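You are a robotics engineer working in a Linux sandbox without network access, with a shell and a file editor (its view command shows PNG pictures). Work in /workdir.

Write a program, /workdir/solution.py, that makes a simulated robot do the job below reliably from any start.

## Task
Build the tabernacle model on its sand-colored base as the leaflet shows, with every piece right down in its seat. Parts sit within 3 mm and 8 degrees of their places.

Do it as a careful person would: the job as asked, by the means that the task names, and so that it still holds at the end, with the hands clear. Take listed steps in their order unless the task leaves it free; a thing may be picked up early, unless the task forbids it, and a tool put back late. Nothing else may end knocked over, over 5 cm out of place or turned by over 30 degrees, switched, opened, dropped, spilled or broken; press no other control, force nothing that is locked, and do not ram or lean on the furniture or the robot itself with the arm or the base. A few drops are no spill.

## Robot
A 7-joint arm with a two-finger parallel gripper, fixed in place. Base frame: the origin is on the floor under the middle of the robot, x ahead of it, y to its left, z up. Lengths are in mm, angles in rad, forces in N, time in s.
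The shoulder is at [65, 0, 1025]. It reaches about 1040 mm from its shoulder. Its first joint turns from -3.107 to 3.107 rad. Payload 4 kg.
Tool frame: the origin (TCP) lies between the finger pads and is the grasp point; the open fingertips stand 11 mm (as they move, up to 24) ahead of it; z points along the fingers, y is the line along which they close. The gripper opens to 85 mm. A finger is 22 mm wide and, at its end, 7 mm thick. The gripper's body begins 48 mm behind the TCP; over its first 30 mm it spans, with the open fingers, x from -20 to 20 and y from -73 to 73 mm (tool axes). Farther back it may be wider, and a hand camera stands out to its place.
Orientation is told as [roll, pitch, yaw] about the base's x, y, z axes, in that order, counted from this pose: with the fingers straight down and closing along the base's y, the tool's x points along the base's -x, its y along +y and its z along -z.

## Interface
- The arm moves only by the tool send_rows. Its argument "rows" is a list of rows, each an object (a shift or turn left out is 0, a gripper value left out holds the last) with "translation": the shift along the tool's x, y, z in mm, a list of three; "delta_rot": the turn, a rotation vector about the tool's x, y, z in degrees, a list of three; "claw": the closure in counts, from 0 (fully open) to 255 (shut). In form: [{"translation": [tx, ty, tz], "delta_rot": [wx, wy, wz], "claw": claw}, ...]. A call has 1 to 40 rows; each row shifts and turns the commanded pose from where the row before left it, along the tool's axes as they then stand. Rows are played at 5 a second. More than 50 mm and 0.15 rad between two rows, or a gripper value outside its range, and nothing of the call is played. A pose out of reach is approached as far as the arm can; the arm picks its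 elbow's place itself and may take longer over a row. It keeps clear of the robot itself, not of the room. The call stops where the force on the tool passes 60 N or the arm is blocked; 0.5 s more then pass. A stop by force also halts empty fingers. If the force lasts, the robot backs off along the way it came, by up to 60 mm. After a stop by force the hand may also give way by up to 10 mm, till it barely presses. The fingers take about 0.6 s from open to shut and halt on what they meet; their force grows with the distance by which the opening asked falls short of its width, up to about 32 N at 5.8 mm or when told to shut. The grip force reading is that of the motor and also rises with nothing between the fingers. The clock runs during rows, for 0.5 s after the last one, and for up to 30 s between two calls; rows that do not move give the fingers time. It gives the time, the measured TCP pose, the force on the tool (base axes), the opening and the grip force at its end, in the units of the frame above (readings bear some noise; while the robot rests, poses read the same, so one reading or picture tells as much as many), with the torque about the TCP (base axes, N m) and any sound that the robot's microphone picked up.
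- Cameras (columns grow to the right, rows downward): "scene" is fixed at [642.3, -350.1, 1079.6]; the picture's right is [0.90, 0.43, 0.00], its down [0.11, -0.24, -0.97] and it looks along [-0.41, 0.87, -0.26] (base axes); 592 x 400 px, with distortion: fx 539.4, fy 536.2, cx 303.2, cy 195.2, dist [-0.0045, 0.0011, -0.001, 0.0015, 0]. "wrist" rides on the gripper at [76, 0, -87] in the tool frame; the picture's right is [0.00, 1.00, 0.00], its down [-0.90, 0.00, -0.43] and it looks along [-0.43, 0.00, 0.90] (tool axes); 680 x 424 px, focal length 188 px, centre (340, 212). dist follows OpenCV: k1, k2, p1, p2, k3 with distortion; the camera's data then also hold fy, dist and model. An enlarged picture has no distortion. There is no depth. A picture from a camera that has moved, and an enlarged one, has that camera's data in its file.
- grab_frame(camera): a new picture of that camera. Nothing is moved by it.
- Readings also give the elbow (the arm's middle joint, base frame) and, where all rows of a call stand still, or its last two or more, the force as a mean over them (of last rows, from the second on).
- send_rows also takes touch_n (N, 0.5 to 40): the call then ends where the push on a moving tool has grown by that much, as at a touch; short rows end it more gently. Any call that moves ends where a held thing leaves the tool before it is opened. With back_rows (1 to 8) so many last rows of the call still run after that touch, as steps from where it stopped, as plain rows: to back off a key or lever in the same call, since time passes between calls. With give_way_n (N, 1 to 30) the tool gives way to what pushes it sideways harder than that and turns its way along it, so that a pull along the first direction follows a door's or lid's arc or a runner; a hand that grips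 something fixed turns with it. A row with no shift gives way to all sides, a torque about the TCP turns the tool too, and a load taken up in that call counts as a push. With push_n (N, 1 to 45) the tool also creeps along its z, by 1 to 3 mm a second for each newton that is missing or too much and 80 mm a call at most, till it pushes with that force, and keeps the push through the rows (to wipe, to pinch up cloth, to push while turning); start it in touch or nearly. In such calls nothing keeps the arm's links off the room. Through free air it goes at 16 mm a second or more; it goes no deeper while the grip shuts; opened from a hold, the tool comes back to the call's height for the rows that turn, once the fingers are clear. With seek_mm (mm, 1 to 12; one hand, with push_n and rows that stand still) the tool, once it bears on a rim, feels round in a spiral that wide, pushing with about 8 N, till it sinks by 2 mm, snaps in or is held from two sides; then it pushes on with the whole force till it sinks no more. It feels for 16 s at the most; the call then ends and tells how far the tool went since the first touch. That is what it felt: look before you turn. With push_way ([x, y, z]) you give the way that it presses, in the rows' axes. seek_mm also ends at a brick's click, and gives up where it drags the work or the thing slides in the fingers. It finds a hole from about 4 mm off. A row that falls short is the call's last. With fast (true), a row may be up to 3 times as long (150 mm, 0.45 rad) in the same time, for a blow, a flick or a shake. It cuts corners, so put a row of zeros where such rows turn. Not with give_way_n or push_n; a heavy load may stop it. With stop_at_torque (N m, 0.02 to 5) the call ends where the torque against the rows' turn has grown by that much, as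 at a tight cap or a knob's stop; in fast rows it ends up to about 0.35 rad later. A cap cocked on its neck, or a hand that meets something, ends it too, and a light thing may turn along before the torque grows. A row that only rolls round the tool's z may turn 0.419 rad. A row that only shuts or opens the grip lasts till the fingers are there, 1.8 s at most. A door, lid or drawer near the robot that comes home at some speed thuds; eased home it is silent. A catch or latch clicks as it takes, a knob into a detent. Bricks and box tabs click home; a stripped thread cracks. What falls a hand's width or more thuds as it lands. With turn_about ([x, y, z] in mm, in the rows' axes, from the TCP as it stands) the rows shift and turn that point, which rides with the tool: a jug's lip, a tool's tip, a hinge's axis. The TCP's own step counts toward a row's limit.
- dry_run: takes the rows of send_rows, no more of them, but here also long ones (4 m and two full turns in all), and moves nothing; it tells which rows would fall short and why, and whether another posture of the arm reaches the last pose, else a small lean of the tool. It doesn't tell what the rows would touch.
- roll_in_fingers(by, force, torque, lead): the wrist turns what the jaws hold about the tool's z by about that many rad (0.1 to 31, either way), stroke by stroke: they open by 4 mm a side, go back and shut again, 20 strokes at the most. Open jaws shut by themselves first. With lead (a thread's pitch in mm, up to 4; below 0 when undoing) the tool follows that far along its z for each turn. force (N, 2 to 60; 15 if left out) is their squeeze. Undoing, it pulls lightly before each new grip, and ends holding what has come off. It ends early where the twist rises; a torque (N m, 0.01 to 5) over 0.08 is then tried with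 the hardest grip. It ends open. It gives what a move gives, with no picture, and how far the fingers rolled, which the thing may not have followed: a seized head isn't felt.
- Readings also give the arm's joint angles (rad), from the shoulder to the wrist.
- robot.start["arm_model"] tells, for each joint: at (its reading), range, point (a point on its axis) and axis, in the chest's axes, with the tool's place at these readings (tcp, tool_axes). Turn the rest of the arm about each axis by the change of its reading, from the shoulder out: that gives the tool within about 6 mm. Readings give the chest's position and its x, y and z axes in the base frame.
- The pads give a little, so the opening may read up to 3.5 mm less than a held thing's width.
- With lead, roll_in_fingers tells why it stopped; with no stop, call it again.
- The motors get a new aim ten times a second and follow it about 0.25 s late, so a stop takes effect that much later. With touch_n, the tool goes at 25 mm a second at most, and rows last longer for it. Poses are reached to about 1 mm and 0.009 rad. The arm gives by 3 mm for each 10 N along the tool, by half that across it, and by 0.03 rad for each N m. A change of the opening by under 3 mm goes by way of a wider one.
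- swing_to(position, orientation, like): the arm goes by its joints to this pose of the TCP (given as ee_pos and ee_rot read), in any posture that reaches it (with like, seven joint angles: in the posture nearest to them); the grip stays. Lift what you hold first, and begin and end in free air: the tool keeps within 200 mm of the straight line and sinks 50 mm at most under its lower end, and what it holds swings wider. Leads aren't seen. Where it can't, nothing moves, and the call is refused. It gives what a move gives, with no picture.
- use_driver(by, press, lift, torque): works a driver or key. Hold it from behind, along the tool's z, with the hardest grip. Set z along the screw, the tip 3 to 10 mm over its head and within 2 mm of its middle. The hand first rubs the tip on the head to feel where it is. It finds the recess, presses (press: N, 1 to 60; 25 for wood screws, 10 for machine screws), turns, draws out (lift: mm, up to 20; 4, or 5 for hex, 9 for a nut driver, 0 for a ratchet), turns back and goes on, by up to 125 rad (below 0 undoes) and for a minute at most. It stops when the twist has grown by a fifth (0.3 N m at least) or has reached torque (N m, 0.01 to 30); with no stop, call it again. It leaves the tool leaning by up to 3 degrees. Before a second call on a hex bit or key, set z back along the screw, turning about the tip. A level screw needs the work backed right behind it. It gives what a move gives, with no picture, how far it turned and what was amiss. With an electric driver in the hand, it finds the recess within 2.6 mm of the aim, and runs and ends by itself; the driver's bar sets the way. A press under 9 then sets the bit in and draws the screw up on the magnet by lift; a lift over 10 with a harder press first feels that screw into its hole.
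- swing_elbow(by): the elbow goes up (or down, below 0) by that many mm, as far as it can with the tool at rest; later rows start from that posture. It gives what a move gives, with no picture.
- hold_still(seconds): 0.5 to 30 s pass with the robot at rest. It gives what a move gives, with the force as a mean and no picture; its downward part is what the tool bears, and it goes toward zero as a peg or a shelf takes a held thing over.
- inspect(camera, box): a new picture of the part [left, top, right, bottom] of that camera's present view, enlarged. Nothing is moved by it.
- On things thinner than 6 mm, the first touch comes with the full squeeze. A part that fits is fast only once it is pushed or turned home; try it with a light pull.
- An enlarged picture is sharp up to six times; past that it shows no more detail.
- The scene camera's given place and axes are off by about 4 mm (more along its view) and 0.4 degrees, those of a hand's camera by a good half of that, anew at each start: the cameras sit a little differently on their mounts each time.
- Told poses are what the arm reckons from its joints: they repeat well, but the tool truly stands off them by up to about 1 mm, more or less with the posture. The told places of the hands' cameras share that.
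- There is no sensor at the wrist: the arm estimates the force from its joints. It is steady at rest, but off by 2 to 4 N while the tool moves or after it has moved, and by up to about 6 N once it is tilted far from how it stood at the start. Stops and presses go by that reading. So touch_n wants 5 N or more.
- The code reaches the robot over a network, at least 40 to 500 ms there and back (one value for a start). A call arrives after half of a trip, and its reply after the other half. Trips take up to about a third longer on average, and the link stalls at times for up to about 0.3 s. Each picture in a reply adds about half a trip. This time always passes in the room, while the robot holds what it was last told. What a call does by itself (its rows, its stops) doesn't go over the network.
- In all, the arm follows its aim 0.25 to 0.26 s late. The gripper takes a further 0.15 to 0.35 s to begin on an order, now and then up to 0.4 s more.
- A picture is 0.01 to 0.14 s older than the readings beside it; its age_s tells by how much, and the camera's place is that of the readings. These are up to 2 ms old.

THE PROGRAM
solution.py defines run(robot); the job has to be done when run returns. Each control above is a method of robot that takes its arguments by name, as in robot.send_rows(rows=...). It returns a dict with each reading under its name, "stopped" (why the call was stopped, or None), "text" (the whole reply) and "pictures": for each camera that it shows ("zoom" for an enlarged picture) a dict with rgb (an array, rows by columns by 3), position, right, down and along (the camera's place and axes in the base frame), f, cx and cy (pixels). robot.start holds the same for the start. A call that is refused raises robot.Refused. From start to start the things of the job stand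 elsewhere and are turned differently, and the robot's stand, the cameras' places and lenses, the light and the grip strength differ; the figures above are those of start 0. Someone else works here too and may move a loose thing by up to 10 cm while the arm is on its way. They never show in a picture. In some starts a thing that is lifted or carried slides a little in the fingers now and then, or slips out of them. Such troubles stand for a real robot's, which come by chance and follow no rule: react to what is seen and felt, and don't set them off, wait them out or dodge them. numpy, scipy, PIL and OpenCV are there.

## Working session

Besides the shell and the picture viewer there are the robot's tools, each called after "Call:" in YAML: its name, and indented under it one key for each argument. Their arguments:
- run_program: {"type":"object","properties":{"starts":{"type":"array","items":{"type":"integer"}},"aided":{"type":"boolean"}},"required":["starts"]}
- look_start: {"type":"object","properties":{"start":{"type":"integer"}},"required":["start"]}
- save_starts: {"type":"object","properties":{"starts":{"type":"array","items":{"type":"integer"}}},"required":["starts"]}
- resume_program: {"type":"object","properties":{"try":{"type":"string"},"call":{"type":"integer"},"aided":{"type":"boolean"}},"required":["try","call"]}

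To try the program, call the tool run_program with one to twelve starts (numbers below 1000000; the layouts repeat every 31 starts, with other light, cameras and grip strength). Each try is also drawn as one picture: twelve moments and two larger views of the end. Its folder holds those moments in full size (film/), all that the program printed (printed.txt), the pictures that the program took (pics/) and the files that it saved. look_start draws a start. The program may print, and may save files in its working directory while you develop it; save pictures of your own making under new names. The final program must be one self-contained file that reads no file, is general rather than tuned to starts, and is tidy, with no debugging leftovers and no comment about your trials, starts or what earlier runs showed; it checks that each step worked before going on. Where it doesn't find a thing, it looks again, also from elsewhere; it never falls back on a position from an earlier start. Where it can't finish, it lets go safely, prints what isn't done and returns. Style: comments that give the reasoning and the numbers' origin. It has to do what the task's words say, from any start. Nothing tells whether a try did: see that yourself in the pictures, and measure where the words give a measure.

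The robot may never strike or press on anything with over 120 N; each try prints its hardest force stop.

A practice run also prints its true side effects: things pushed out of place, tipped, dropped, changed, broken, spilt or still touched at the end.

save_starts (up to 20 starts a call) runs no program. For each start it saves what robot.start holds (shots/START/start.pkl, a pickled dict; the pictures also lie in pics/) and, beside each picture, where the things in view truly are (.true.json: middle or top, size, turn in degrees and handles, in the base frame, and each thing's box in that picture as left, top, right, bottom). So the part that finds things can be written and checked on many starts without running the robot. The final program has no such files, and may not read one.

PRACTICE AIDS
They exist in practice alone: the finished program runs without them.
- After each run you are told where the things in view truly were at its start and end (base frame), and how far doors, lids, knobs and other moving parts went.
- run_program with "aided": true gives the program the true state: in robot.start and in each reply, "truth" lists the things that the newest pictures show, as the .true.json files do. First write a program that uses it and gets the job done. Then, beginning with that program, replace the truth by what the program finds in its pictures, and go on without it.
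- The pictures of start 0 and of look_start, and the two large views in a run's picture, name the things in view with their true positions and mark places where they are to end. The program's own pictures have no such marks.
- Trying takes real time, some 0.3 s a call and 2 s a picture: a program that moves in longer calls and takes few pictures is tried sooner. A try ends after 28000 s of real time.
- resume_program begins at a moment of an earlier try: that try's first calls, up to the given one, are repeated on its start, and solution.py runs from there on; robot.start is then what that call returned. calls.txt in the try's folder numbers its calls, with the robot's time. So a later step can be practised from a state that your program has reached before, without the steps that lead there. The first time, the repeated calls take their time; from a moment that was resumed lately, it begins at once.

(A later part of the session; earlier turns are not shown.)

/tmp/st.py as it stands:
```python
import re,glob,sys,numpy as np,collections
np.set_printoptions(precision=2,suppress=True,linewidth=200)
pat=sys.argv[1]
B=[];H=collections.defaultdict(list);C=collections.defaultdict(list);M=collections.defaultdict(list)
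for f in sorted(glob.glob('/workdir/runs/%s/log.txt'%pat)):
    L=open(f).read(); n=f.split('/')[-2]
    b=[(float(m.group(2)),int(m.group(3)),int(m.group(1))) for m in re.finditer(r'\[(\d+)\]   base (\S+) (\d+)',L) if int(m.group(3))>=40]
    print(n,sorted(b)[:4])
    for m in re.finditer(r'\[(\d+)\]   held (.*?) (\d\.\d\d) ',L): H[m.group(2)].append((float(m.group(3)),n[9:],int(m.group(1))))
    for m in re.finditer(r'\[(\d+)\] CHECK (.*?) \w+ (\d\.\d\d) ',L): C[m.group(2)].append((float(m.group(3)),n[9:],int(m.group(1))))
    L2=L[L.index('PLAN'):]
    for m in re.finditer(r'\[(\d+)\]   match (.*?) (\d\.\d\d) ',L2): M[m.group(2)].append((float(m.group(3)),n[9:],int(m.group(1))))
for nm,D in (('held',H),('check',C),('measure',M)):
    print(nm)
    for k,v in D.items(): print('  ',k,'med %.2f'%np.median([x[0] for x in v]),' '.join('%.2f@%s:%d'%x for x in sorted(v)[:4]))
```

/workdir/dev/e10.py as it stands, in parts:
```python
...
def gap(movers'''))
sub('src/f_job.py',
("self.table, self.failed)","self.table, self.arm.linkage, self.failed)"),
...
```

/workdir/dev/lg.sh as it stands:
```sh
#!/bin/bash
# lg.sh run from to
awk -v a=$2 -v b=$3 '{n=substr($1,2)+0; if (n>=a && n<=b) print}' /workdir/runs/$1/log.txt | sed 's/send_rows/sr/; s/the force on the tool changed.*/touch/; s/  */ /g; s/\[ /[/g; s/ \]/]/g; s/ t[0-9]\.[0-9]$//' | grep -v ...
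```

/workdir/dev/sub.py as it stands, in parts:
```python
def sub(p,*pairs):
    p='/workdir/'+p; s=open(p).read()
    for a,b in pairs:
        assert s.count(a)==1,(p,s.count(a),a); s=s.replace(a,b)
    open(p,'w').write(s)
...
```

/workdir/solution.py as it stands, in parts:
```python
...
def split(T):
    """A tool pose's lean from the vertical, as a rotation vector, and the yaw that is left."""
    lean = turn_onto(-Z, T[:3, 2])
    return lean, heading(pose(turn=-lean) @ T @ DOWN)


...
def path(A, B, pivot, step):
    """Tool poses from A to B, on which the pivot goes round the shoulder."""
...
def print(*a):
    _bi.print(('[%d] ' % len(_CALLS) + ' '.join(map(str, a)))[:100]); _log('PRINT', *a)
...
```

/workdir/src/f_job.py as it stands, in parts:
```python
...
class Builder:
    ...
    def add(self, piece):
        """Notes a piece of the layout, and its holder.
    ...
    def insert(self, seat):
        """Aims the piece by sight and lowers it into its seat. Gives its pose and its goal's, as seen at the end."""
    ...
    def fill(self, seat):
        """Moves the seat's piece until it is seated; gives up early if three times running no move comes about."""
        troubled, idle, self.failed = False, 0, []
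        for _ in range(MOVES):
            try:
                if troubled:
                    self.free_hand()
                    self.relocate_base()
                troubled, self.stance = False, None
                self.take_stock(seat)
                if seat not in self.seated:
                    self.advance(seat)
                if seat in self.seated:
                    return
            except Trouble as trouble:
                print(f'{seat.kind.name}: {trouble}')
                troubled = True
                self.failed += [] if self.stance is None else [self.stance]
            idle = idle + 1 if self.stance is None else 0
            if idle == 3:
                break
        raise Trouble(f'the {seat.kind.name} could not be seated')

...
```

```bash
cd /workdir/dev && ./lg.sh 022_start94 352 410 | cut -c1-200; python3 /tmp/st.py '022_*'
```

```text
[352] base 0.82 497 [0.22 0.05 -0.61 0.11 -0.03 -0.06]
[352] misfit [0.14 -0.08 0.41] [0.15 -0.04 -0.08]
[352] CHECK short wall True 0.90 150 nv 1
[352] misfit [199.18 -2.13 0.] [-158.49 -120.63 -2.13]
[352] misfit [179.19 -2.12 0.] [-160.98 -78.7 -2.12]
[352] misfit [167.56 -2.12 0.] [-163.47 -36.78 -2.12]
[352] misfit [166.04 -2.11 0.] [-165.96 5.15 -2.11]
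[352] PLAN long wall cost 1.7 w6.7 tilt 0 slide -7 lean 0.0/0.0 t0.1 rt1381 [214.25 653.97 745.91]
[353] sr 20 {} [209.7, 659.1, 887.3] F [0.4, -0.3, -2.0] w 19.2 q357 [0.4, -0.4, 1.1] 
[354] match long wall 0.82 [214.01 653.96 745.8 0.06 0.21 -45.69] moved [-0.24 -0.01]
[355] sr 2 {} [209.6, 658.5, 877.5] F [1.2, -0.2, -2.3] w 19.2 q357 [0.4, -0.4, 1.1] 
[356] sr 13 {'touch_n': 7} [209.1, 658.9, 831.0] F [-0.1, -1.6, 0.0] w 18.9 q357 [0.4, -0.4, 1.2] 
[357] sr 3 {} [209.1, 658.9, 831.1] F [0.1, -1.3, 0.1] w 6.6 q357 [0.4, -0.4, 1.2] 
[358] sr 4 {'touch_n': 20} [208.7, 659.0, 844.8] F [-0.2, -1.5, -1.1] w 6.6 q357 [0.4, -0.4, 1.1] 
[358] TRUE long wall [213. 655. 798.] -46.0 tilt 0
[358] ROUTE 30 h [37 37 36 62 104 104 104 104 104 62] end 38
[359] sr 38 {} [227.8, 635.1, 861.6] F [-0.6, 1.0, -0.8] w 0.0 q357 [0.4, -0.4, 1.2] stopped in row 7: the held thing left the tool; the commanded pos
[359] TRUE long wall [214. 655. 790.] -46.0 tilt 7
[359] PRINT long wall: the arm didn't arrive (stopped in row 7: the held thing left the tool; the commanded pose is now the measured one)
[360] sr 3 {} [227.4, 635.1, 861.7] F [-2.0, 0.9, -1.3] w 8.0 q357 [0.4, -0.4, 1.2] 
[361] sr 5 {} [228.1, 635.5, 880.2] F [-2.2, -1.8, -2.7] w 8.0 q357 [0.4, -0.4, 1.2] 
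[362] sr 15 {} [421.0, 476.4, 1048.0] F [-1.2, -1.9, -2.1] w 84.7 q357 [0.7, -0.5, 0.2] 
[363] swing_to 0 {'position': [421.38638389422505, 478.34176142200374, 1049.5605621849395], 'orientation': [0.0, 0.0, -2.217807065671037], 'like': [0.
[364] sr 4 {} [421.4, 478.3, 1050.0] F [0.7, -2.5, -1.5] w 85.0 q357 [0.0, 0.0, 0.0] 
[365] base 0.79 740 [-0.13 0.18 -0.48 -0.1 0.02 0.07]
[366] sr 9 {} [223.9, 597.2, 1051.8] F [-0.1, -0.1, 0.5] w 84.7 q357 [-0.1, 0.1, -0.0] 
[371] sr 16 {} [235.4, 633.5, 915.0] F [0.3, 0.9, 0.6] w 85.0 q357 [-0.2, 0.5, 1.4] 
[373] sr 17 {} [198.4, 528.4, 882.0] F [-2.1, 0.3, -0.7] w 84.7 q357 [-0.0, 0.0, -0.0] 
[375] sr 17 {} [216.0, 637.1, 914.8] F [-1.0, -1.3, -1.6] w 84.7 q357 [0.2, -0.5, -1.4] 
[377] ANYHOW long wall 0.81 mid [213.84 654.49 789.19] up [-0.13 -0. 0.99] spot [225.95 635.31 755.04] t17.0
[377] misfit [179.04 -2.12 0.] [-160.89 -78.56 -2.12]
[377] misfit [167.38 -2.12 0.] [-163.32 -36.63 -2.12]
[377] misfit [165.84 -2.11 0.] [-165.76 5.3 -2.11]
[377] misfit [203.04 3.71 7.34] [-163.93 -120.71 3.71]
[377] PLAN long wall cost 1.8 w6.7 tilt 0 slide 7 lean 0.0/0.0 t0.1 rt1488 [210.46 657.93 751.75]
[378] sr 27 {} [223.5, 645.8, 890.2] F [0.8, -0.7, -1.3] w 18.9 q357 [-0.2, 0.1, 1.0] 
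[379] match long wall 0.77 [210.59 657.67 751.46 2.87 6.94 -46.17] moved [0.13 -0.25]
[380] sr 2 {} [222.6, 644.9, 881.8] F [0.2, -2.2, -1.6] w 18.9 q357 [-0.2, 0.0, 1.0] 
[381] sr 13 {'touch_n': 7} [222.6, 645.0, 835.6] F [-1.3, -0.3, -0.8] w 18.9 q357 [-0.2, 0.1, 1.0] 
[382] sr 3 {} [222.7, 645.0, 835.7] F [-0.9, -0.1, -0.8] w 6.6 q357 [-0.2, 0.1, 1.0] 
[383] sr 4 {'touch_n': 20} [222.7, 644.9, 849.7] F [0.1, 0.3, -2.6] w 0.0 q357 [-0.2, 0.1, 1.0] 
[383] ROUTE 45 h [41 40 39 36 36 26 34 39 39 39 39 39] end 39
[384] sr 40 {} [222.6, 644.7, 849.3] F [1.3, -0.9, -1.2] w 0.0 q357 [-0.2, 0.1, 1.0] stopped in row 1: the held thing left the tool; the commanded pos
[384] PRINT long wall: the arm didn't arrive (stopped in row 1: the held thing left the tool; the commanded pose is now the measured one)
[385] sr 3 {} [222.6, 644.8, 849.6] F [0.6, -0.7, -0.9] w 8.0 q357 [-0.2, 0.1, 1.0] 
[386] sr 7 {} [222.9, 645.1, 881.1] F [0.5, -1.5, -0.5] w 8.0 q357 [-0.2, 0.1, 1.0] 
[387] sr 15 {} [421.5, 478.4, 1049.1] F [0.6, -1.0, -1.8] w 85.0 q357 [0.1, -0.1, 0.0] 
[388] base 0.79 744 [-0.03 -0.08 -0.51 -0.11 0.03 -0.]
[389] sr 10 {} [204.9, 619.4, 1050.7] F [-0.7, -1.0, 1.3] w 85.0 q357 [0.0, -0.0, 0.0] 
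[394] sr 16 {} [229.2, 641.5, 915.7] F [0.9, 1.0, 0.3] w 85.0 q357 [-0.1, 0.3, 1.4] 
[396] sr 17 {} [193.8, 535.8, 882.2] F [-0.1, -0.2, -0.7] w 85.0 q357 [0.1, -0.1, 0.1] 
[398] sr 17 {} [210.3, 646.0, 915.4] F [-0.7, -1.3, -2.1] w 85.0 q357 [0.4, -0.6, -1.3] 
[400] ANYHOW long wall 0.85 mid [213.81 653.74 783.42] up [0. -0. 1.] spot [219.78 643.21 755.04] t16.7
[400] misfit [178.98 -2.12 0.] [-160.85 -78.5 -2.12]
[400] misfit [167.33 -2.12 0.] [-163.29 -36.57 -2.12]
[400] misfit [165.81 -2.11 0.] [-165.73 5.36 -2.11]
[400] misfit [199.45 -2.37 0.17] [-158.64 -120.9 -2.37]
[400] PLAN long wall cost 2.4 w6.7 tilt 0 slide -15 lean 0.0/0.0 t0.2 rt1593 [213.75 653.83 745.67]
[401] sr 27 {} [202.7, 664.5, 885.7] F [0.4, -2.6, -0.7] w 18.5 q357 [0.1, -0.1, 1.0] 
[402] match long wall 0.81 [213.62 653.77 745.75 0.01 0.16 -45.24] moved [-0.13 -0.05]
[403] sr 2 {} [203.7, 665.1, 877.3] F [0.3, -2.6, -1.6] w 18.5 q357 [0.1, -0.1, 1.0] 
[404] sr 13 {'touch_n': 7} [202.9, 663.8, 831.6] F [0.6, -1.0, 0.2] w 18.5 q357 [0.1, -0.1, 1.0] 
[405] sr 3 {} [202.8, 663.9, 831.9] F [0.5, 0.0, 0.1] w 6.6 q357 [0.1, -0.1, 1.0] 
[406] sr 4 {'touch_n': 20} [202.6, 663.8, 845.8] F [-0.3, -2.0, -1.1] w 6.6 q357 [0.1, -0.1, 1.0] 
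[406] ROUTE 27 h [36 36 48 76 104 104 104 104 104 104 104 76 48 38] end 38
[407] sr 35 {} [407.4, 633.1, 863.9] F [0.6, -1.3, -2.1] w 6.6 q357 [0.1, -0.1, 1.2] 
[407] TRUE long wall [418. 624. 815.] -48.0 tilt 2
[409] held long wall 0.79 326 dfoot [0.19 -0.03 0.31] drot [-0.06 0.15 0.18] nv 2
[409] base 0.87 214 [0.28 0.3 -0.42 0.09 -0.04 0.15]
[410] sr 4 {} [399.7, 626.9, 864.0] F [0.0, 0.0, -1.3] w 6.6 q357 [0.1, -0.1, 1.2] 
[410] TRUE long wall [410. 616. 816.] -48.0 tilt 0
022_start75 [(0.31, 987, 4), (0.68, 379, 418), (0.68, 379, 418), (0.72, 376, 398)]
022_start76 [(0.31, 987, 4), (0.72, 224, 370), (0.72, 484, 352), (0.73, 238, 362)]
022_start78 [(0.31, 987, 4), (0.69, 373, 384), (0.69, 373, 384), (0.73, 400, 362)]
022_start79 [(0.34, 987, 4), (0.73, 316, 369), (0.74, 327, 383), (0.75, 258, 362)]
022_start80 [(0.33, 987, 4), (0.72, 213, 365), (0.73, 316, 382), (0.73, 409, 389)]
022_start81 [(0.32, 987, 4), (0.74, 371, 365), (0.75, 223, 362), (0.75, 378, 387)]
022_start93 [(0.36, 940, 4), (0.66, 742, 372), (0.67, 429, 407), (0.67, 429, 407)]
022_start94 [(0.35, 987, 4), (0.74, 195, 413), (0.76, 218, 417), (0.76, 360, 420)]
022_start95 [(0.32, 987, 4), (0.6, 314, 398), (0.6, 314, 398), (0.62, 367, 401)]
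022_start96 [(0.32, 987, 4), (0.72, 375, 415), (0.75, 399, 393), (0.78, 137, 284)]
022_start97 [(0.31, 987, 4), (0.75, 300, 406), (0.75, 366, 409), (0.76, 470, 452)]
022_start98 [(0.31, 987, 4), (0.73, 227, 369), (0.73, 487, 340), (0.74, 218, 365)]
held
   ark chest med 0.76 0.72@79:55 0.73@75:85 0.73@95:65 0.73@98:62
   ark cover med 0.77 0.68@80:75 0.69@95:77 0.71@78:63 0.71@80:71
   lampstand med 0.79 0.72@93:85 0.74@79:87 0.74@93:89 0.76@76:91
   bread table med 0.72 0.57@76:119 0.61@75:145 0.61@95:125 0.61@97:138
   incense altar med 0.82 0.78@75:165 0.78@76:131 0.79@75:161 0.79@80:128
   pillar med 0.77 0.67@79:178 0.67@93:147 0.68@93:168 0.68@93:176
   veil med 0.76 0.66@93:229 0.68@76:235 0.69@93:233 0.70@98:239
   door screen med 0.74 0.65@93:258 0.66@80:252 0.68@75:282 0.69@76:256
   bronze altar med 0.86 0.80@93:270 0.81@79:280 0.81@93:278 0.82@76:276
   laver foot med 0.77 0.69@80:304 0.70@95:316 0.71@95:312 0.71@96:326
   laver basin med 0.79 0.70@95:336 0.72@95:328 0.72@98:328 0.73@95:332
   short wall med 0.79 0.69@80:336 0.73@80:340 0.73@94:341 0.74@80:344
   long wall med 0.78 0.63@76:387 0.63@93:400 0.68@76:391 0.68@93:396
check
   ark chest med 0.81 0.66@95:68 0.74@93:56 0.77@75:88 0.78@76:59
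   ark cover med 0.75 0.63@95:88 0.66@93:76 0.70@95:444 0.71@96:78
   lampstand med 0.77 0.62@95:444 0.66@75:461 0.68@97:452 0.69@78:428
   bread table med 0.76 0.65@78:114 0.66@95:128 0.68@75:148 0.69@76:122
   incense altar med 0.78 0.66@95:444 0.67@78:428 0.68@76:437 0.68@93:451
   pillar med 0.75 0.62@95:170 0.63@96:229 0.68@93:158 0.68@95:233
   veil med 0.77 0.51@95:444 0.63@98:435 0.65@93:451 0.66@75:461
   door screen med 0.74 0.57@95:444 0.64@93:451 0.65@75:461 0.66@76:437
   bronze altar med 0.81 0.70@95:444 0.75@75:461 0.75@93:451 0.76@78:428
   laver foot med 0.73 0.64@75:333 0.72@76:311 0.72@95:319 0.72@97:328
   laver basin med 0.83 0.42@95:444 0.75@93:451 0.78@75:461 0.78@79:436
   short wall med 0.89 0.77@98:351 0.82@75:461 0.84@95:359 0.85@80:347
   long wall med 0.88 0.69@98:392 0.71@98:433 0.73@75:459 0.74@95:401
measure
   ark chest med 0.89 0.87@76:41 0.87@93:37 0.87@95:50 0.88@75:42
   ark cover med 0.89 0.83@80:60 0.86@95:70 0.87@75:90 0.88@79:60
   lampstand med 0.87 0.84@95:90 0.85@79:80 0.85@98:87 0.86@75:110
   bread table med 0.81 0.77@93:98 0.77@95:110 0.80@76:104 0.80@97:119
   incense altar med 0.91 0.89@78:116 0.90@75:150 0.90@76:124 0.90@93:119
   pillar med 0.86 0.77@76:186 0.77@76:206 0.78@94:205 0.82@75:191
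   veil med 0.87 0.81@95:235 0.82@75:253 0.84@93:222 0.86@97:249
   door screen med 0.86 0.79@95:256 0.83@75:274 0.84@93:242 0.85@97:269
   bronze altar med 0.88 0.83@95:277 0.85@79:265 0.85@98:273 0.86@97:290
   laver foot med 0.78 0.76@75:315 0.76@98:293 0.78@76:293 0.78@78:280
   laver basin med 0.92 0.90@75:335 0.90@80:309 0.90@95:321 0.91@78:300
   short wall med 0.78 0.67@95:341 0.71@75:355 0.77@78:320 0.77@80:329
   long wall med 0.78 0.70@95:361 0.73@75:379 0.73@81:389 0.73@93:409
```

View /workdir/runs/022_start79/film.png

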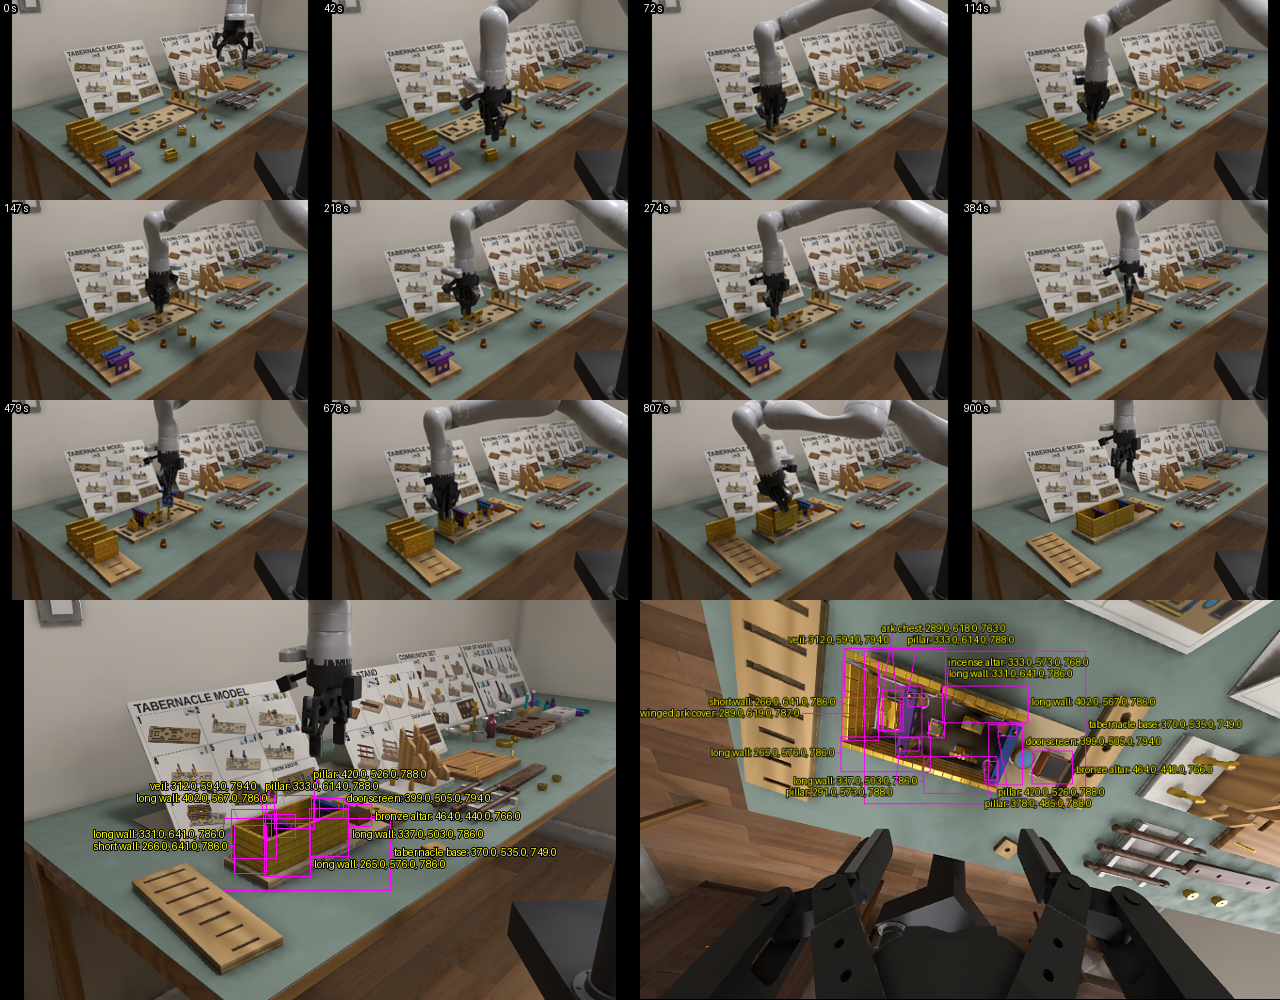

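```bash
cd /workdir && sed -n 60,240p src/a_geometry.py && sed -n 1,100p src/b_kit.py
```

```text
def turn_onto(a, b):
    """The shortest rotation vector that takes direction a to direction b."""
    axis = np.cross(a, b)
    return unit(axis if norm(axis) > 1e-6 else Y) * np.arctan2(norm(axis), a @ b)


def tilt_of(T):
    return np.degrees(np.arccos(np.clip(T[2, 2], -1, 1)))


def heading(T):
    return np.arctan2(T[1, 0], T[0, 0])


def wrapped(angle):
    return (angle + np.pi) % (2 * np.pi) - np.pi


def unit(v):
    return v / np.maximum(norm(v, axis=-1, keepdims=True), 1e-9)


def thinned(points, spacing):
    return points[np.unique(np.round(points / spacing), axis=0, return_index=True)[1]]


# --------------------------------------------------------------------------------------------------------- shapes

ROOM_ENOUGH = 12.0      # gaps wider than this are all the same


class Solid:
    """The convex hull of some points, with its faces and with sample points along its edges."""

    def __init__(self, points, plain=True, spacing=1.5):
        self.plain = plain      # of the piece's main colour
        hull = ConvexHull(points)
        self.corners, self.volume = hull.points[hull.vertices], hull.volume
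        self.planes = np.unique(hull.equations.round(5) + 0.0, axis=0)
        edges = []
        for i, (face, neighbours) in enumerate(zip(hull.simplices, hull.neighbors)):
            for k, j in enumerate(neighbours):
                n1, n2 = hull.equations[i, :3], hull.equations[j, :3]
                if j > i and n1 @ n2 < 0.9999:
                    a, b = hull.points[np.delete(face, k)]
                    count = max(1, round(norm(b - a) / spacing))
                    edges += [(a + (b - a) * (s + 0.5) / count, unit(b - a), n1, n2) for s in range(count)]
        self.edges = np.array(edges)

    def depth(self, points):
        """How far points lie outside the solid; below zero inside."""
        return (points @ self.planes[:, :3].T + self.planes[:, 3]).max(axis=1)

    def hides(self, points, eye):
        """Which lines of sight from the points to the eye pass through the solid."""
        out = points @ self.planes[:, :3].T + self.planes[:, 3] + 0.02
        rate = (self.planes[:, :3] @ eye + self.planes[:, 3] + 0.02) - out
        with np.errstate(divide='ignore', invalid='ignore'):
            cut = -out / rate
        enters = np.where(rate < 0, cut, 0).max(axis=1)
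        leaves = np.where(rate >= 0, cut, 1).min(axis=1)
        return np.maximum(enters, 0) < np.minimum(leaves, 1)


def span(s):
    return (-s / 2, s / 2) if np.isscalar(s) else s


def box(x, y, z, plain=True, spacing=1.5):
    """Each extent is a (from, to) pair, or a size centred on zero."""
    return Solid(list(itertools.product(span(x), span(y), span(z))), plain, spacing)


def lathe(profile, at=(0, 0), plain=True):
    """A solid of revolution about the vertical through `at`, from (diameter, height) pairs."""
    sides = 24 if max(profile)[0] > 8 else 12
    angles = np.arange(sides) * 2 * np.pi / sides
    grow = 1 / np.cos(np.pi / sides) ** 0.7      # so that the polygon's mean radius is the circle's
    return Solid([(at[0] + grow * d / 2 * np.cos(a), at[1] + grow * d / 2 * np.sin(a), z)
                  for d, z in profile for a in angles], plain)


def outline(shape, at, z, spacing=2.0):
    """Edge samples of a flat rectangle (two sizes) or circle (a diameter), running anticlockwise."""
    if np.isscalar(shape):
        angles = np.linspace(0, 2 * np.pi, max(10, round(np.pi * shape / spacing)), endpoint=False)
        points = [(shape / 2 * np.array([np.cos(a), np.sin(a), 0]), (-np.sin(a), np.cos(a), 0)) for a in angles]
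    else:
        corners = np.array([(1, 1, 0), (-1, 1, 0), (-1, -1, 0), (1, -1, 0)]) * (*shape, 0) / 2
        points = []
        for a, b in zip(corners, np.roll(corners, -1, axis=0)):
            count = max(2, round(norm(b - a) / spacing))
            points += [(a + (b - a) * (s + 1) / (count + 1), unit(b - a)) for s in range(count)]
    return np.array([(p + (*at, z), t, Z, Z) for p, t in points])


class Shape:
    """Solids, with marks on them (painted fields, mouths of holes) and creases, which show by their shade alone.

    pitch is given where the looks repeat along the length.
    """

    def __init__(self, colour, solids, marks=(), only_marks=False, creases=(), pitch=0.0):
        self.colour, self.solids, self.pitch = colour, solids, pitch
        edges = [*creases, *marks]
        for solid in [] if only_marks else solids:
            free = np.ones(len(solid.edges), bool)
            for other in solids:
                if other is not solid:
                    free &= other.depth(solid.edges[:, 0]) > 0.05
            edges.append(solid.edges[free])
        self.points, self.tangents, self.n1, self.n2 = np.concatenate(edges).transpose(1, 0, 2)
        self.dark = np.arange(len(self.points)) < sum(map(len, creases))
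        bend = (self.n1 * self.n2).sum(axis=1)
        # The facets of round things show only on their outline.
        self.sharp = (bend > 0.9999) | ((bend < 0.6) & (not only_marks))
        self.corners = np.concatenate([s.corners for s in solids])
        self.low, self.high = self.corners.min(axis=0), self.corners.max(axis=0)
        self.middle = (self.low + self.high) / 2
        self.radius = norm(self.corners - self.middle, axis=1).max()

    def above(self, z):
        """What shows of the shape when it stands in a hole this deep."""
        solids = [Solid(np.maximum(s.corners, (-np.inf, -np.inf, z)), s.plain) if s.corners[:, 2].min() < z else s
                  for s in self.solids if s.corners[:, 2].max() > z + 0.1]
        part = Shape(self.colour, solids, pitch=self.pitch)
        for name in ('points', 'tangents', 'n1', 'n2', 'sharp', 'dark'):
            setattr(part, name, getattr(self, name)[self.points[:, 2] > z - 0.01])
        return part

    def undersides(self):
        """The directions, in the shape's axes, that can point down at rest; each with the angle at which it tips."""
        mass_centre = np.average([s.corners.mean(axis=0) for s in self.solids], 0, [s.volume for s in self.solids])
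        planes = Solid(self.corners, spacing=10).planes
        # The weight bears on that face of the hull which a plumb line from the centre of mass meets first.
        nearness = planes[:, :3] / -(planes[:, :3] @ mass_centre + planes[:, 3])[:, None]
        tipping = [np.arcsin((unit(near - nearness[planes[:, :3] @ n < 0.9999]) @ n).min().clip(-1, 1))
                   for n, near in zip(planes[:, :3], nearness)]
        return [(n, angle) for n, angle in zip(planes[:, :3], np.degrees(tipping)) if angle > 2]

    def hides(self, points, eye):
        hidden = np.zeros(len(points), bool)
        ray = unit(points - eye)
        near = norm(np.cross(self.middle - eye, ray), axis=1) < self.radius
        if near.any():
            hidden[near] = np.any([s.hides(points[near], eye) for s in self.solids], axis=0)
        return hidden

    def distance(self, points):
        """From the shape to the nearest of these points, up to ROOM_ENOUGH."""
        near = points[np.all((points > self.low - ROOM_ENOUGH) & (points < self.high + ROOM_ENOUGH), axis=1)]
        return min(ROOM_ENOUGH, *[s.depth(near).min() for s in self.solids]) if len(near) else ROOM_ENOUGH

    def edges_seen_from(self, eye):
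        sight = unit(eye - self.points)
        f1, f2 = (self.n1 * sight).sum(axis=1), (self.n2 * sight).sum(axis=1)
        index = np.flatnonzero(((f1 > 0) != (f2 > 0)) | ((f1 > 0) & self.sharp))
        return index[~self.hides(self.points[index], eye)]


def lowest(things):
    return min((shape.corners @ T[2, :3]).min() + T[2, 3] for shape, T in things)


def gap(movers, things):
    """The least room between two sets of (shape, pose) pairs; below zero if they overlap."""
    least = ROOM_ENOUGH
    for (a, A), (b, B) in itertools.product(movers, things):
        if norm(apply(A, a.middle) - apply(B, b.middle)) < a.radius + b.radius + least:
            b_in_a = inverse(A) @ B
            least = min(least, a.distance(apply(b_in_a, b.points)), b.distance(apply(inverse(b_in_a), a.points)))
    return least


# -------------------------------------------------------------------------------------------------------- the kit
# Sizes are those of the kit's parts. A piece's origin is the middle of its underside, its x runs along its length.

@dataclass(eq=False)
class Kind:
    name: str
    shape: Shape
    turns: int              # in how many turns about the vertical it looks the same; 0 if it is round
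    plunge: float           # how far it goes down into its seat
    grips: list             # (width, turn of the closing line from the piece's y in degrees, height of the fingertips)
    holds: list             # for a fallen piece: (width, closing line, point between the pads)
    awkward: list           # more such holds, for where it leans on something or lies close beside it
    rest: float = 0.0       # height of its underside over the table where it is laid out
    slides: tuple = (0,)    # how far from its middle, along its length, it may be gripped

    def __post_init__(self):
        self.seated = self.shape.above(self.plunge)
        self.laid_out = self.shape.above(min(self.plunge, 10)) if self.rest else self.shape
        body = np.concatenate([solid.corners for solid in self.shape.solids if solid.plain])
        self.flip = turned_about((body.min(axis=0) + body.max(axis=0)) / 2, X * np.pi)      # upside down, in place

    def undersides(self):
        """The shape's undersides, one of each set that look alike, the steadiest first."""
        distinct = []
        for down, tipping in sorted(self.shape.undersides, key=lambda u: -u[1]):
            down = down if self.turns else np.array([norm(down[:2]), 0, down[2]])
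            if all(apply(T, down) @ other < 0.995 for other, _ in distinct for T in self.likenesses(pose())):
                distinct.append((down, tipping))
        return distinct

    def at_rest(self, place, step):
        """The poses in which it can lie on a level place, turned in steps of degrees; each with its tipping angle."""
        for down, tipping in self.undersides[:5]:
            for yaw in range(0, 360 // (1 if down[2] > -0.99 else self.turns or 360), step):
                T = pose(turn=Z * rad(yaw)) @ pose(turn=turn_onto(down, -Z)) @ pose(-self.shape.middle)
                yield shifted(T, place - Z * lowest([(self.shape, T)])), tipping

    def likenesses(self, T):
        """The poses in which the piece looks just as it does at T."""
        count = self.turns or 16
        return [T @ pose(turn=Z * 2 * np.pi * i / count) for i in range(count)]

    def nearest_likeness(self, T, to):
        if self.turns:
            return min(self.likenesses(T), key=lambda like: norm(turn_between(to, like)))
        return pose(T[:3, 3], turn_onto(to[:3, 2], T[:3, 2])) @ pose(turn=to[:3, :3])


def both(*sizes):
    """Every choice of signs for these sizes."""
    return itertools.product(*[(s, -s) for s in sizes])


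def lampstand_solids():
    solids = [box(22, 14, (0, 13)), box(3.4, 4.5, (13, 50))]
    for radius in (5.8, 11.6, 17.4):
        path = [(radius, 50)] + [(radius * np.cos(a), 45.5 - radius * np.sin(a))
                                 for a in np.linspace(0, np.pi, 5 if radius < 8 else 9)] + [(-radius, 50)]
        rings = []
        for x, z in path:
            out = unit(np.array([x, 0, min(z - 45.5, 0)]))
            rings.append([(x, 0, z) + 2.1 * (np.cos(a) * out + np.sin(a) * Y) for a in np.arange(8) * np.pi / 4])
        solids += [Solid(a + b, spacing=3) for a, b in zip(rings, rings[1:])]
    return solids + [lathe([(4.8, 50), (5, 54)], (5.8 * i, 0)) for i in range(-3, 4)]


def wall_shape(length, planks):
    """Seen from the hand a wall is little more than its top, so its ends and the grooves there get many samples."""
    lines = [np.array([((x, y, 75), Y, Z, Z) for y in np.linspace(-1.8, 1.8, 8)])
             for x in np.linspace(-length / 2, length / 2, planks + 1)]
    return Shape('gold', [box(length, 6.7, (10, 75), spacing=4), box(length - 28, 6.7, (0.5, 10), spacing=4)],
                 [lines[0], lines[-1]] * 2, creases=lines[1:-1], pitch=length / planks)


def wall_faces(length):
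    """Holds on a wall's two faces, near each of its edges."""
    return [(6.7, Y, (x, 0, z)) for x, z in ((0, 65), (0, 11), (length / 2 - 10, 42), (10 - length / 2, 42))]


def curtain_shape(colour):
    return Shape(colour, [box(74, 13, (52, 60)), box(42, 5, (0, 52))], [outline(7, (x, 0), 60, 1) for x in (-29, 29)])


CHEST = Kind('ark chest', Shape(
    'gold', [box(34, 22, (0.5, 31))] + [box(54, (y - 1.4, y + 1.4), (14.1, 16.9)) for y in (-12.5, 12.5)],
    [outline((28.7, 16.7), (0, 0), 31)]), 2, 10, [(22, 0, 19.5), (34, 90, 19.5)],
    [(34, X, (0, 0, 24)), (34, X, (0, 0, 8)), (22, Y, (0, 0, 25)), (22, Y, (0, 0, 6)), (30.5, Z, (0, 0, 15.7))],
    [(30.5, Z, (x, 0, 15.7)) for x in (-12, 12)])
CHEST_MOUTH = Shape('gold', CHEST.shape.solids, [outline((28.7, 16.7), (0, 0), 31, 1)], only_marks=True)
COVER = Kind('ark cover', Shape(
    'gold', [box(26, 14, (0.5, 7)), box(34, 22, (7, 15.5))] +
    [Solid([(s * x, y, z) for x, z in ((7.5, 15.5), (15.6, 15.5), (15, 24), (1.5, 30), (1.5, 27)) for y in (-4, 4)])
     for s in (-1, 1)]), 2, 7, [(8, 0, 17.5), (22, 0, 9), (34, 90, 9)], [(34, X, (0, 0, 11)), (22, Y, (0, 0, 11))],
    [(8, Y, (0, 0, 22)), (14, Y, (0, 0, 3.5)), (22, Y, (11, 0, 11)), (22, Y, (-11, 0, 11))])
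LAMPSTAND = Kind('lampstand', Shape('gold', lampstand_solids()), 2, 10, [(4.8, 0, 32)],
                 [(39.5, X, (0, 0, 47)), (22, X, (0, 0, 8)), (14, Y, (0, 0, 8))],
                 [(4.8, Y, (x, 0, 46)) for x in (-11, 0, 11)] + [(54, Z, (0, 0, 27))])
TABLE = Kind('bread table', Shape(
```

```bash
cd /workdir && cat src/e_plan.py
```

```text
# ----------------------------------------------------------------------------------------------- choosing a grip

FOOT_POINT = 5 * Z      # of a piece: halfway down its seat, where it pivots if it is leant
LEAN_LIMIT = 6.0        # degrees; 0.6 mm of play a side over a seat's 10 mm depth allows 6.8
PLAY_TO_TAKE, PLAY_TO_LEAVE = 6.0, 3.5      # between each pad and the piece, before the grip and after it
TIGHT_PLAY = 2.2        # for a piece that lies close by something; its place is known to about 1 mm
STEEP = 25              # degrees; with the hand slanted more than this, the arm's posture can go astray


@dataclass
class Surroundings:
    things: list            # (shape, pose) of all that is known
    table: Table
    linkage: Linkage
    failed: list            # tool poses at which something went wrong, so that the next attempt differs

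    def room(self, movers):
        return min(gap(movers, self.things), lowest(movers) - self.table.z)

    def crowding(self, movers):
        """A mild cost for coming near the clutter."""
        return sum(ROOM_ENOUGH - shape.distance(apply(inverse(T), self.table.clutter)) for shape, T in movers) / 10


def hand_at(T, opening):
    return [(fingers(round(opening)), T), (WRIST, T)]


@dataclass
class Grip:
    width: float
    piece: np.ndarray       # the piece's pose in the tool's frame
    cost: float

    @property
    def pivot(self):
        return apply(self.piece, FOOT_POINT)

    @property
    def centre(self):
        """The point of the piece that lies between the pads."""
        return apply(inverse(self.piece), Z * (fingertips(self.width) - 8))

    def tool_for(self, T):
        return T @ inverse(self.piece)

    def stance(self, T, back=0.0):
        """The tool's pose at a piece that is at T, or drawn back from it: upwards, but along the pads."""
        tool = self.tool_for(T)
        return shifted(within_reach(tool, self.pivot), back * unit(Z - tool[:3, 1] * tool[2, 1]))

    def opening(self, T, play):
        """The opening that leaves this play at both pads, also where the hand has to lean and the piece doesn't."""
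        aside = apply(inverse(self.tool_for(T)) @ self.stance(T), Z * fingertips(self.width))[1]
        return min(85, self.width + 2 * (play + abs(aside)))


@functools.lru_cache(None)
def grips_of(kind):
    """The ways to hold an upright piece. Straight down is best; a tilt gains reach, or room beside a neighbour.

    A piece that is held off its middle turns when it slides.
    """
    grips = []
    for rank, (width, turn, height) in enumerate(kind.grips):
        for slide, tilt in itertools.product(kind.slides, (0, 10, -10, 20, -20, 30, -30, 38, 45, -45)):
            # The pads turn about a point 8 mm behind their ends, and their corners stay above `height`.
            centre = height + 8 * np.cos(rad(tilt)) + 11 * abs(np.sin(rad(tilt)))
            tool = pose(turn=Z * rad(turn)) @ pose((slide, 0, centre)) @ pointing(0, rad(tilt)) @ \
                pose(Z * (8 - fingertips(width)))
            cost = 0.6 * rank + 0.5 * np.sqrt(abs(slide)) + (0.06 if tilt > 0 else -0.12) * tilt
            grips.append(Grip(width, inverse(tool), cost))
    return sorted(grips, key=lambda grip: grip.cost)


@functools.lru_cache(None)
def holds_of(kind, awkward=False):
    """The ways to hold a piece that lies any way up: from all round each closing line.

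    The more of the pads bears on it the better, but of a piece that lies flat only their corners get hold.
    """
    spots = [(0, 8, 0), (0, 3, 1), (5, 4, 1.5), (-5, 4, 1.5), (8.8, 2.1, 3), (-8.8, 2.1, 3)]    # across, back, cost
    holds = [] if awkward else [replace(grip, cost=grip.cost / 4) for grip in grips_of(kind)]
    for rank, (width, line, centre) in enumerate(kind.awkward if awkward else kind.holds):
        for side, angle, (x, back, cost) in itertools.product((1, -1) if line[2] else (1,), range(0, 360, 15), spots):
            tool = pose(centre, turn_onto(Y, side * line)) @ pose(turn=Y * rad(angle)) @ \
                pose((-x, 0, back - fingertips(width)))
            if gap(hand_at(tool, width + 2), [(kind.shape, pose())]) > 0.3:
                holds.append(Grip(width, inverse(tool), cost + (4 if awkward else 0.5 * rank) + 0.05 * abs(centre[0])))
    return holds


def posture_cost(grip, T, table_z):
    """How awkward it is for the arm to grip a piece that is at T; infinite if it can't."""
    wanted = grip.tool_for(T)
    slant = slant_of(wanted)
    if slant > 62 or lowest(hand_at(wanted, grip.width)) < table_z + 0.2:
        return np.inf
    tool = within_reach(wanted, grip.pivot)
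    lean = np.degrees(np.arccos(min(1, tool[:3, 2] @ wanted[:3, 2])))
    # A hand that leans sideways swings the forearm about the elbow, some 280 mm out, and the last joint with it.
    out, aside, _ = apply(pose(turn=-Z * azimuth(tool[:3, 3])), wrist_centre(tool))
    roll = abs(last_joint(tool) - np.array([0, np.arctan2(aside, max(out - 280, 60))])).max()
    bend = wrist_bend(tool)
    # The last joint stops at 3.05 and the wrist at 2.04; the elbow's swivel, which the arm picks, takes some of that.
    if lean > LEAN_LIMIT or roll > 2.65 or bend > 1.85 or norm(wrist_centre(tool)) < NEAREST:
        return np.inf
    return lean + 4 * max(0.0, lean - 3) + 0.15 * roll + 2 * max(0.0, roll - 1.8) * (slant > STEEP) + \
        0.2 * max(0.0, slant - 45) + 6 * max(0.0, bend - 1.5)


def stance_cost(kind, grip, T, play, around, bound):
    """What speaks against the hand standing at a piece that is at T; infinite if it can't, or if over the bound."""
    cost = posture_cost(grip, T, around.table.z)
    if cost >= bound:
        return np.inf
    tool = grip.stance(T)
    slant = slant_of(tool)
    cost += 4 * sum(norm((tool - P)[:3, 3]) < 4 and norm(turn_between(tool, P)) < 0.15 for P in around.failed)
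    opening = grip.opening(T, play)
    room = ROOM_ENOUGH
    for back in (0, 15, 35):
        hand = hand_at(grip.stance(T, back), opening)
        room = min(room, around.room(hand))
        if room < 0.5 or (slant > 8 and gap(hand, [(kind.shape, T)]) < 0.5):
            return np.inf
    sights = apply(T, kind.shape.points[::12]) + 15 * Z
    eye = apply(tool, CAMERA_ON_TOOL[:3, 3])
    hidden = np.any([shape.hides(apply(inverse(P), sights), apply(inverse(P), eye)) for shape, P in around.things], 0)
    tightness = 0.08 * max(0.0, 9 - room) ** 2 + 6 * max(0.0, 2 - room)
    return cost + tightness + 5 * hidden.mean() + around.crowding(hand_at(tool, opening)) * (1 + (slant / 15) ** 2)


def best_stance(kind, grip, T, play, around, bound=np.inf):
    """The least cost among the piece's likenesses at T, and that likeness."""
    best = bound, None
    for like in kind.likenesses(T):
        cost = stance_cost(kind, grip, like, play, around, best[0])
        if cost < best[0]:
            best = cost, like
    return best


@dataclass
class Plan:
    grip: Grip
    start: np.ndarray       # the piece's pose where it is taken
    goal: np.ndarray
    cost: float
    play: float             # at the pads when it is taken
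    staging: bool = False   # the goal is a place on the table, from which the piece is taken anew

    @property
    def steep(self):
        return max(slant_of(self.grip.tool_for(T)) for T in (self.start, self.goal)) > STEEP

    def workable(self, linkage):
        """Rehearses a steep move, from the view over the piece to the view over its goal."""
        poses = [self.grip.stance(T, back) for T, backs in ((self.start, (100, 0, 30)), (self.goal, (30, 0, 100)))
                 for back in backs]
        return not self.steep or linkage.manages([overhead(self.start), *poses, overhead(self.goal)], self.grip.pivot)


def plan_transfer(kind, start, goal, around, play=PLAY_TO_TAKE):
    """The best grip that suits both ends, or None."""
    best = None
    for grip in grips_of(kind) if tilt_of(start) < 25 else []:
        bound = (best.cost if best else np.inf) - grip.cost
        if bound <= 0:
            break
        taking, at_start = best_stance(kind, grip, start, play, around, bound)
        if at_start is not None:
            leaving, at_goal = best_stance(kind, grip, goal, PLAY_TO_LEAVE, around, bound - taking)
            plan = Plan(grip, at_start, at_goal, grip.cost + taking + leaving, play)
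            if at_goal is not None and plan.workable(around.linkage):
                best = plan
    return best


class Relief:
    """A map of how high things stand over the table round a place, each made broader by a margin."""
    cell, size = 3.0, 500

    def __init__(self, around, centre, margin):
        self.origin = centre[:2] - self.cell * self.size / 2
        heights = np.zeros((self.size, self.size), np.float32)
        solids = [apply(T, solid.corners) for shape, T in around.things for solid in shape.solids]
        solids += list(around.table.clutter[:, None] + [(4, 4, 0), (4, -4, 0), (-4, -4, 0), (-4, 4, 0)])
        for points in sorted(solids, key=lambda points: points[:, 2].max()):
            cells = np.int32(np.rint((points[:, 1::-1] - self.origin[::-1]) / self.cell))
            cv2.fillConvexPoly(heights, cv2.convexHull(cells), points[:, 2].max() - around.table.z)
        self.heights = grown(heights, round(margin / self.cell))

    def at(self, points):
        cells = ((points[..., :2] - self.origin) / self.cell + 0.5).astype(int).clip(0, self.size - 1)
        return self.heights[cells[..., 0], cells[..., 1]]


def free_places(near, around, count=2):
    """Places on the table that are far from all things and from its edge, and where the hand can tilt every way."""
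    relief = Relief(around, near, 0)
    places = relief.origin + relief.cell * np.moveaxis(np.indices(relief.heights.shape), 0, -1)
    clear = relief.cell * cv2.distanceTransform(np.uint8(relief.heights == 0), cv2.DIST_L2, 5)
    merit = np.minimum(clear, 90) + 0.6 * np.minimum(around.table.inset(places), 130) - \
        0.15 * abs(norm(places - SHOULDER[:2], axis=-1) - 520) - 0.04 * norm(places - near[:2], axis=-1)
    for _ in range(count):
        place = places.reshape(-1, 2)[merit.argmax()]
        merit[norm(places - place, axis=-1) < 100] = -np.inf
        yield place


def stages_for(kind, near, around):
    """The poses in which a piece can be set down on the table, each with a cost for how easily it would tip."""
    for place in free_places(near, around):
        for T, tipping in kind.at_rest(np.r_[place, around.table.z], 45):
            if around.room([(kind.shape, shifted(T, Z * ROOM_ENOUGH))]) > 10:
                yield T, 12 / tipping


def cheapest_chain(taking, leaving, finals):
    """Up to three moves (from place, hold, to place) that lead from place 0 to one with a final cost; or none.

    taking and leaving are tables of costs, by place and hold.
    """
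    remaining, levels = finals, []
    for _ in range(3):
        onwards = leaving + remaining[:, None]
        total = taking + onwards.min(axis=0)
        remaining = np.minimum(finals, total.min(axis=1))
        levels.append((remaining < finals, total.argmin(axis=1), onwards.argmin(axis=0)))
    chain, place = [], 0
    for worth_moving, holds, ends in reversed(levels):
        if worth_moving[place]:
            chain.append((place, holds[place], ends[holds[place]]))
            place = chain[-1][2]
    return chain


def plan_regrasp(kind, start, goal, around, play=PLAY_TO_TAKE):
    """For a piece that no grip takes to its goal: the first of up to three moves after which one does; or None.

    Each move sets it down on the table; taken with the hand tilted one way and left with it tilted the other, it
    has made a quarter turn.
    """
    def possible(holds):
        return [grip for grip in holds if best_stance(kind, grip, start, play, around)[1] is not None]

    holds = holds_of(kind) + possible(holds_of(kind, True))
    if not possible(holds):
        return None
    places, tipping = zip((start, np.inf), *stages_for(kind, apply(start, kind.shape.middle), around))
    finals = np.array([plan.cost if plan else np.inf for plan in
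                       [None, *[plan_transfer(kind, T, goal, around) for T in places[1:]]]])
    # A stance is judged by the arm's posture alone until a chain has it; then in full, and the moves are rehearsed.
    costs = np.array([[min(posture_cost(grip, like, around.table.z) for like in likes) for grip in holds]
                      for likes in map(kind.likenesses, places)])
    effort, judged, refused = np.array([grip.cost + 10 for grip in holds]), {}, []
    while len(refused) < 200 and (chain := cheapest_chain(costs + effort, costs + np.c_[list(tipping)], finals)):
        fresh = {(place, hold) for a, hold, b in chain for place in (a, b)} - set(judged)
        for place, hold in fresh:
            costs[place, hold], judged[place, hold] = best_stance(
                kind, holds[hold], places[place], PLAY_TO_TAKE if place else play,
                replace(around, failed=around.failed + refused))
        if fresh:
            continue
        plans = [Plan(holds[hold], judged[a, hold], judged[b, hold], effort[hold], play, True) for a, hold, b in chain]
        for plan, (a, hold, b) in zip(plans, chain):
            if not plan.workable(around.linkage):       # with another likeness at either end it may be
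                refused += [plan.grip.stance(plan.start), plan.grip.stance(plan.goal)]
                del judged[a, hold], judged[b, hold]
                break
        else:
            return plans[0]
    return None


# ---------------------------------------------------------------------------------------------- choosing a route

CLEARANCE = 14          # under a carried piece, which may slide down in the fingers by a centimetre
MARGIN = 7              # more over things, which unlike the table could be pushed or toppled


def low_route(start, end, grip, shape, around):
    """Tool poses that carry a piece from one pose to another, or to over it where it is hemmed in.

    A piece that falls from high up bounces off the table or into the model, so the route goes round things rather
    than over them and keeps from the table's edge. It has two corners and a stretch on which the hand turns; these
    are drawn by chance, ever closer round the best so far.
    """
    pivot, table = grip.pivot, around.table
    a, b = apply(start, pivot), apply(end, pivot)
    attitude, turn, lean = turning(start, end)
    attitudes = np.array([attitude(s)[:3, :3] for s in np.linspace(0, 1, 65)])
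    body = np.concatenate([thinned(apply(grip.piece, shape.points), 6), thinned(fingers(round(grip.width)).points, 11),
                           thinned(WRIST.points, 25)]) - pivot
    bodies = body @ attitudes.transpose(0, 2, 1)
    close, wide = (Relief(around, a, margin) for margin in (6, 18))
    farthest = max(750, *[norm((p - SHOULDER)[:2]) + 10 for p in (a, b)])       # at 750 the hand leans by 6 degrees

    def course(choice, count):
        """The pivot's places, the shares of the turn, and how many rows each step takes at 10 mm or 0.1 rad a row."""
        corners = np.array([a[:2], choice[0:2], choice[2:4], b[:2]])
        s = np.linspace(0, 3, count)
        places = np.column_stack([np.interp(s, range(4), c) for c in corners.T])
        first, last = np.sort(choice[4:6].clip(0, 2.7))
        shares = ((s - first) / (last + 0.3 - first)).clip(0, 1)
        rows = np.maximum(norm(np.diff(places, axis=0), axis=1) / 10, np.diff(shares) * np.hypot(turn, lean) / 0.1)
        return places, shares, np.r_[0, rows + 1e-6]

    def heights(relief, places, shares):
        offsets = bodies[np.rint(shares * 64).astype(int)]
        under = relief.at(places[:, None] + offsets[..., :2])
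        return (under + MARGIN * (under > 0) - offsets[..., 2]).max(axis=1) + CLEARANCE

    def cost(choice):
        places, shares, rows = course(choice, 46)
        height = heights(close, places, shares)
        fall = 0.8 * height + 0.2 * heights(wide, places, shares)
        radial = places - SHOULDER[:2]
        joint = last_joint(start) + shares * turn - wrapped(np.arctan2(*radial.T[::-1]) - azimuth(a))
        hazard = np.maximum(0, 110 - table.inset(places)) / 25 + np.maximum(0, norm(radial, axis=1) - farthest) + \
            100 * np.maximum(0, abs(joint) - 2.8)
        return (rows + abs(np.gradient(height)) / 12) @ (fall ** 1.5 * (1 + hazard))

    chance = np.random.default_rng(0)
    choices = [np.r_[(2 * a + b)[:2] / 3, (a + 2 * b)[:2] / 3, 0, 3]]
    rated = []
    for spread in (1, 1, 0.6, 0.4, 0.25, 0.15, 0.1):
        rated = sorted(rated + [(cost(choice), choice) for choice in choices], key=lambda r: r[0])[:5]
        choices = [choice + spread * chance.normal(size=6) * (130, 130, 130, 130, 1.5, 1.5) * (chance.random(6) < 0.7)
                   for _, choice in rated for _ in range(250 // len(rated))]

    places, shares, rows = course(rated[0][1], 900)
    stops = np.searchsorted(np.cumsum(rows), np.linspace(0, rows.sum() - 1e-7, 2 * int(rows.sum()) + 3))
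    places, shares = places[stops], shares[stops]
    height = maximum_filter1d(heights(close, places, shares), 5)[::2]       # a row early, as the arm cuts corners
    height[-1] = max(height[-1], b[2] - table.z)
    steps = np.arange(len(height))
    height = (height - 14 * abs(steps[:, None] - steps)).max(axis=1)        # and by 14 mm a row at most
    return [pose((*place, table.z + z)) @ attitude(share) @ pose(-pivot)
            for place, z, share in zip(places[::2], height, shares[::2])]
```

```bash
cd /workdir && python3 - <<'E'
import sys; sys.path.insert(0,'dev')
from sub import sub
sub('src/f_job.py', ('''    except Trouble as trouble:
        undone =''','''    except Exception as trouble:    # whatever the cause, the hand has to end empty and clear
        undone ='''))
E
dev/build.sh final && python3 - <<'E'
import ast,re,collections
src=open('/workdir/solution.py').read(); t=ast.parse(src)
words=collections.Counter(re.findall(r'[A-Za-z_]\w*',src))
defs=set()
for n in ast.walk(t):
    if isinstance(n,(ast.FunctionDef,ast.ClassDef)): defs.add(n.name)
    elif isinstance(n,ast.Name) and isinstance(n.ctx,ast.Store): defs.add(n.id)
    elif isinstance(n,ast.Attribute) and isinstance(n.ctx,ast.Store): defs.add(n.attr)
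    elif isinstance(n,ast.alias): defs.add((n.asname or n.name).split('.')[0])
    elif isinstance(n,ast.arg): defs.add(n.arg)
loads=collections.Counter()
for n in ast.walk(t):
    if isinstance(n,ast.Name) and isinstance(n.ctx,ast.Load): loads[n.id]+=1
    elif isinstance(n,ast.Attribute) and isinstance(n.ctx,ast.Load): loads[n.attr]+=1
print('never loaded:',[d for d in defs if not loads[d]])
# unused locals / args per function
for f in ast.walk(t):
    if isinstance(f,ast.FunctionDef):
        st={n.id for n in ast.walk(f) if isinstance(n,ast.Name) and isinstance(n.ctx,ast.Store)}|{a.arg for a in f.args.args}
        ld={n.id for n in ast.walk(f) if isinstance(n,ast.Name) and isinstance(n.ctx,ast.Load)}
        u=st-ld-{'_','self','cls'}
        if u: print(f.name,u)
# parameters with defaults that no call ever sets
calls=collections.defaultdict(list)
for n in ast.walk(t):
    if isinstance(n,ast.Call):
        calls[getattr(n.func,'id',getattr(n.func,'attr',None))].append(n)
for f in ast.walk(t):
    if isinstance(f,ast.FunctionDef) and f.args.defaults and f.name!='__init__':
        names=[a.arg for a in f.args.args if a.arg not in('self','cls')]
        for i,a in enumerate(names):
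            if i>=len(names)-len(f.args.defaults):
                if not any(len(c.args)>i or any(isinstance(x,ast.Starred) for x in c.args) or any(k.arg in (a,None) for k in c.keywords) for c in calls[f.name]): print('default only',f.name,a)
print([i+1 for i,l in enumerate(src.split('\n')) if len(l)>120 or l!=l.rstrip()])
E
grep -n -i "start [0-9]\|trial\|earlier\|debug\|truth\|open(\|pickle\|todo" solution.py; wc solution.py
```

```text
2345 solution.py
never loaded: ['__post_init__', '_', '__init__', 'yaw_b', 'run']
turning {'yaw_b'}
default only match slack
default only likely_poses walkers
default only plan_transfer play
default only free_places count
default only plan_regrasp play
[]
  2345  15717 120658 solution.py
```

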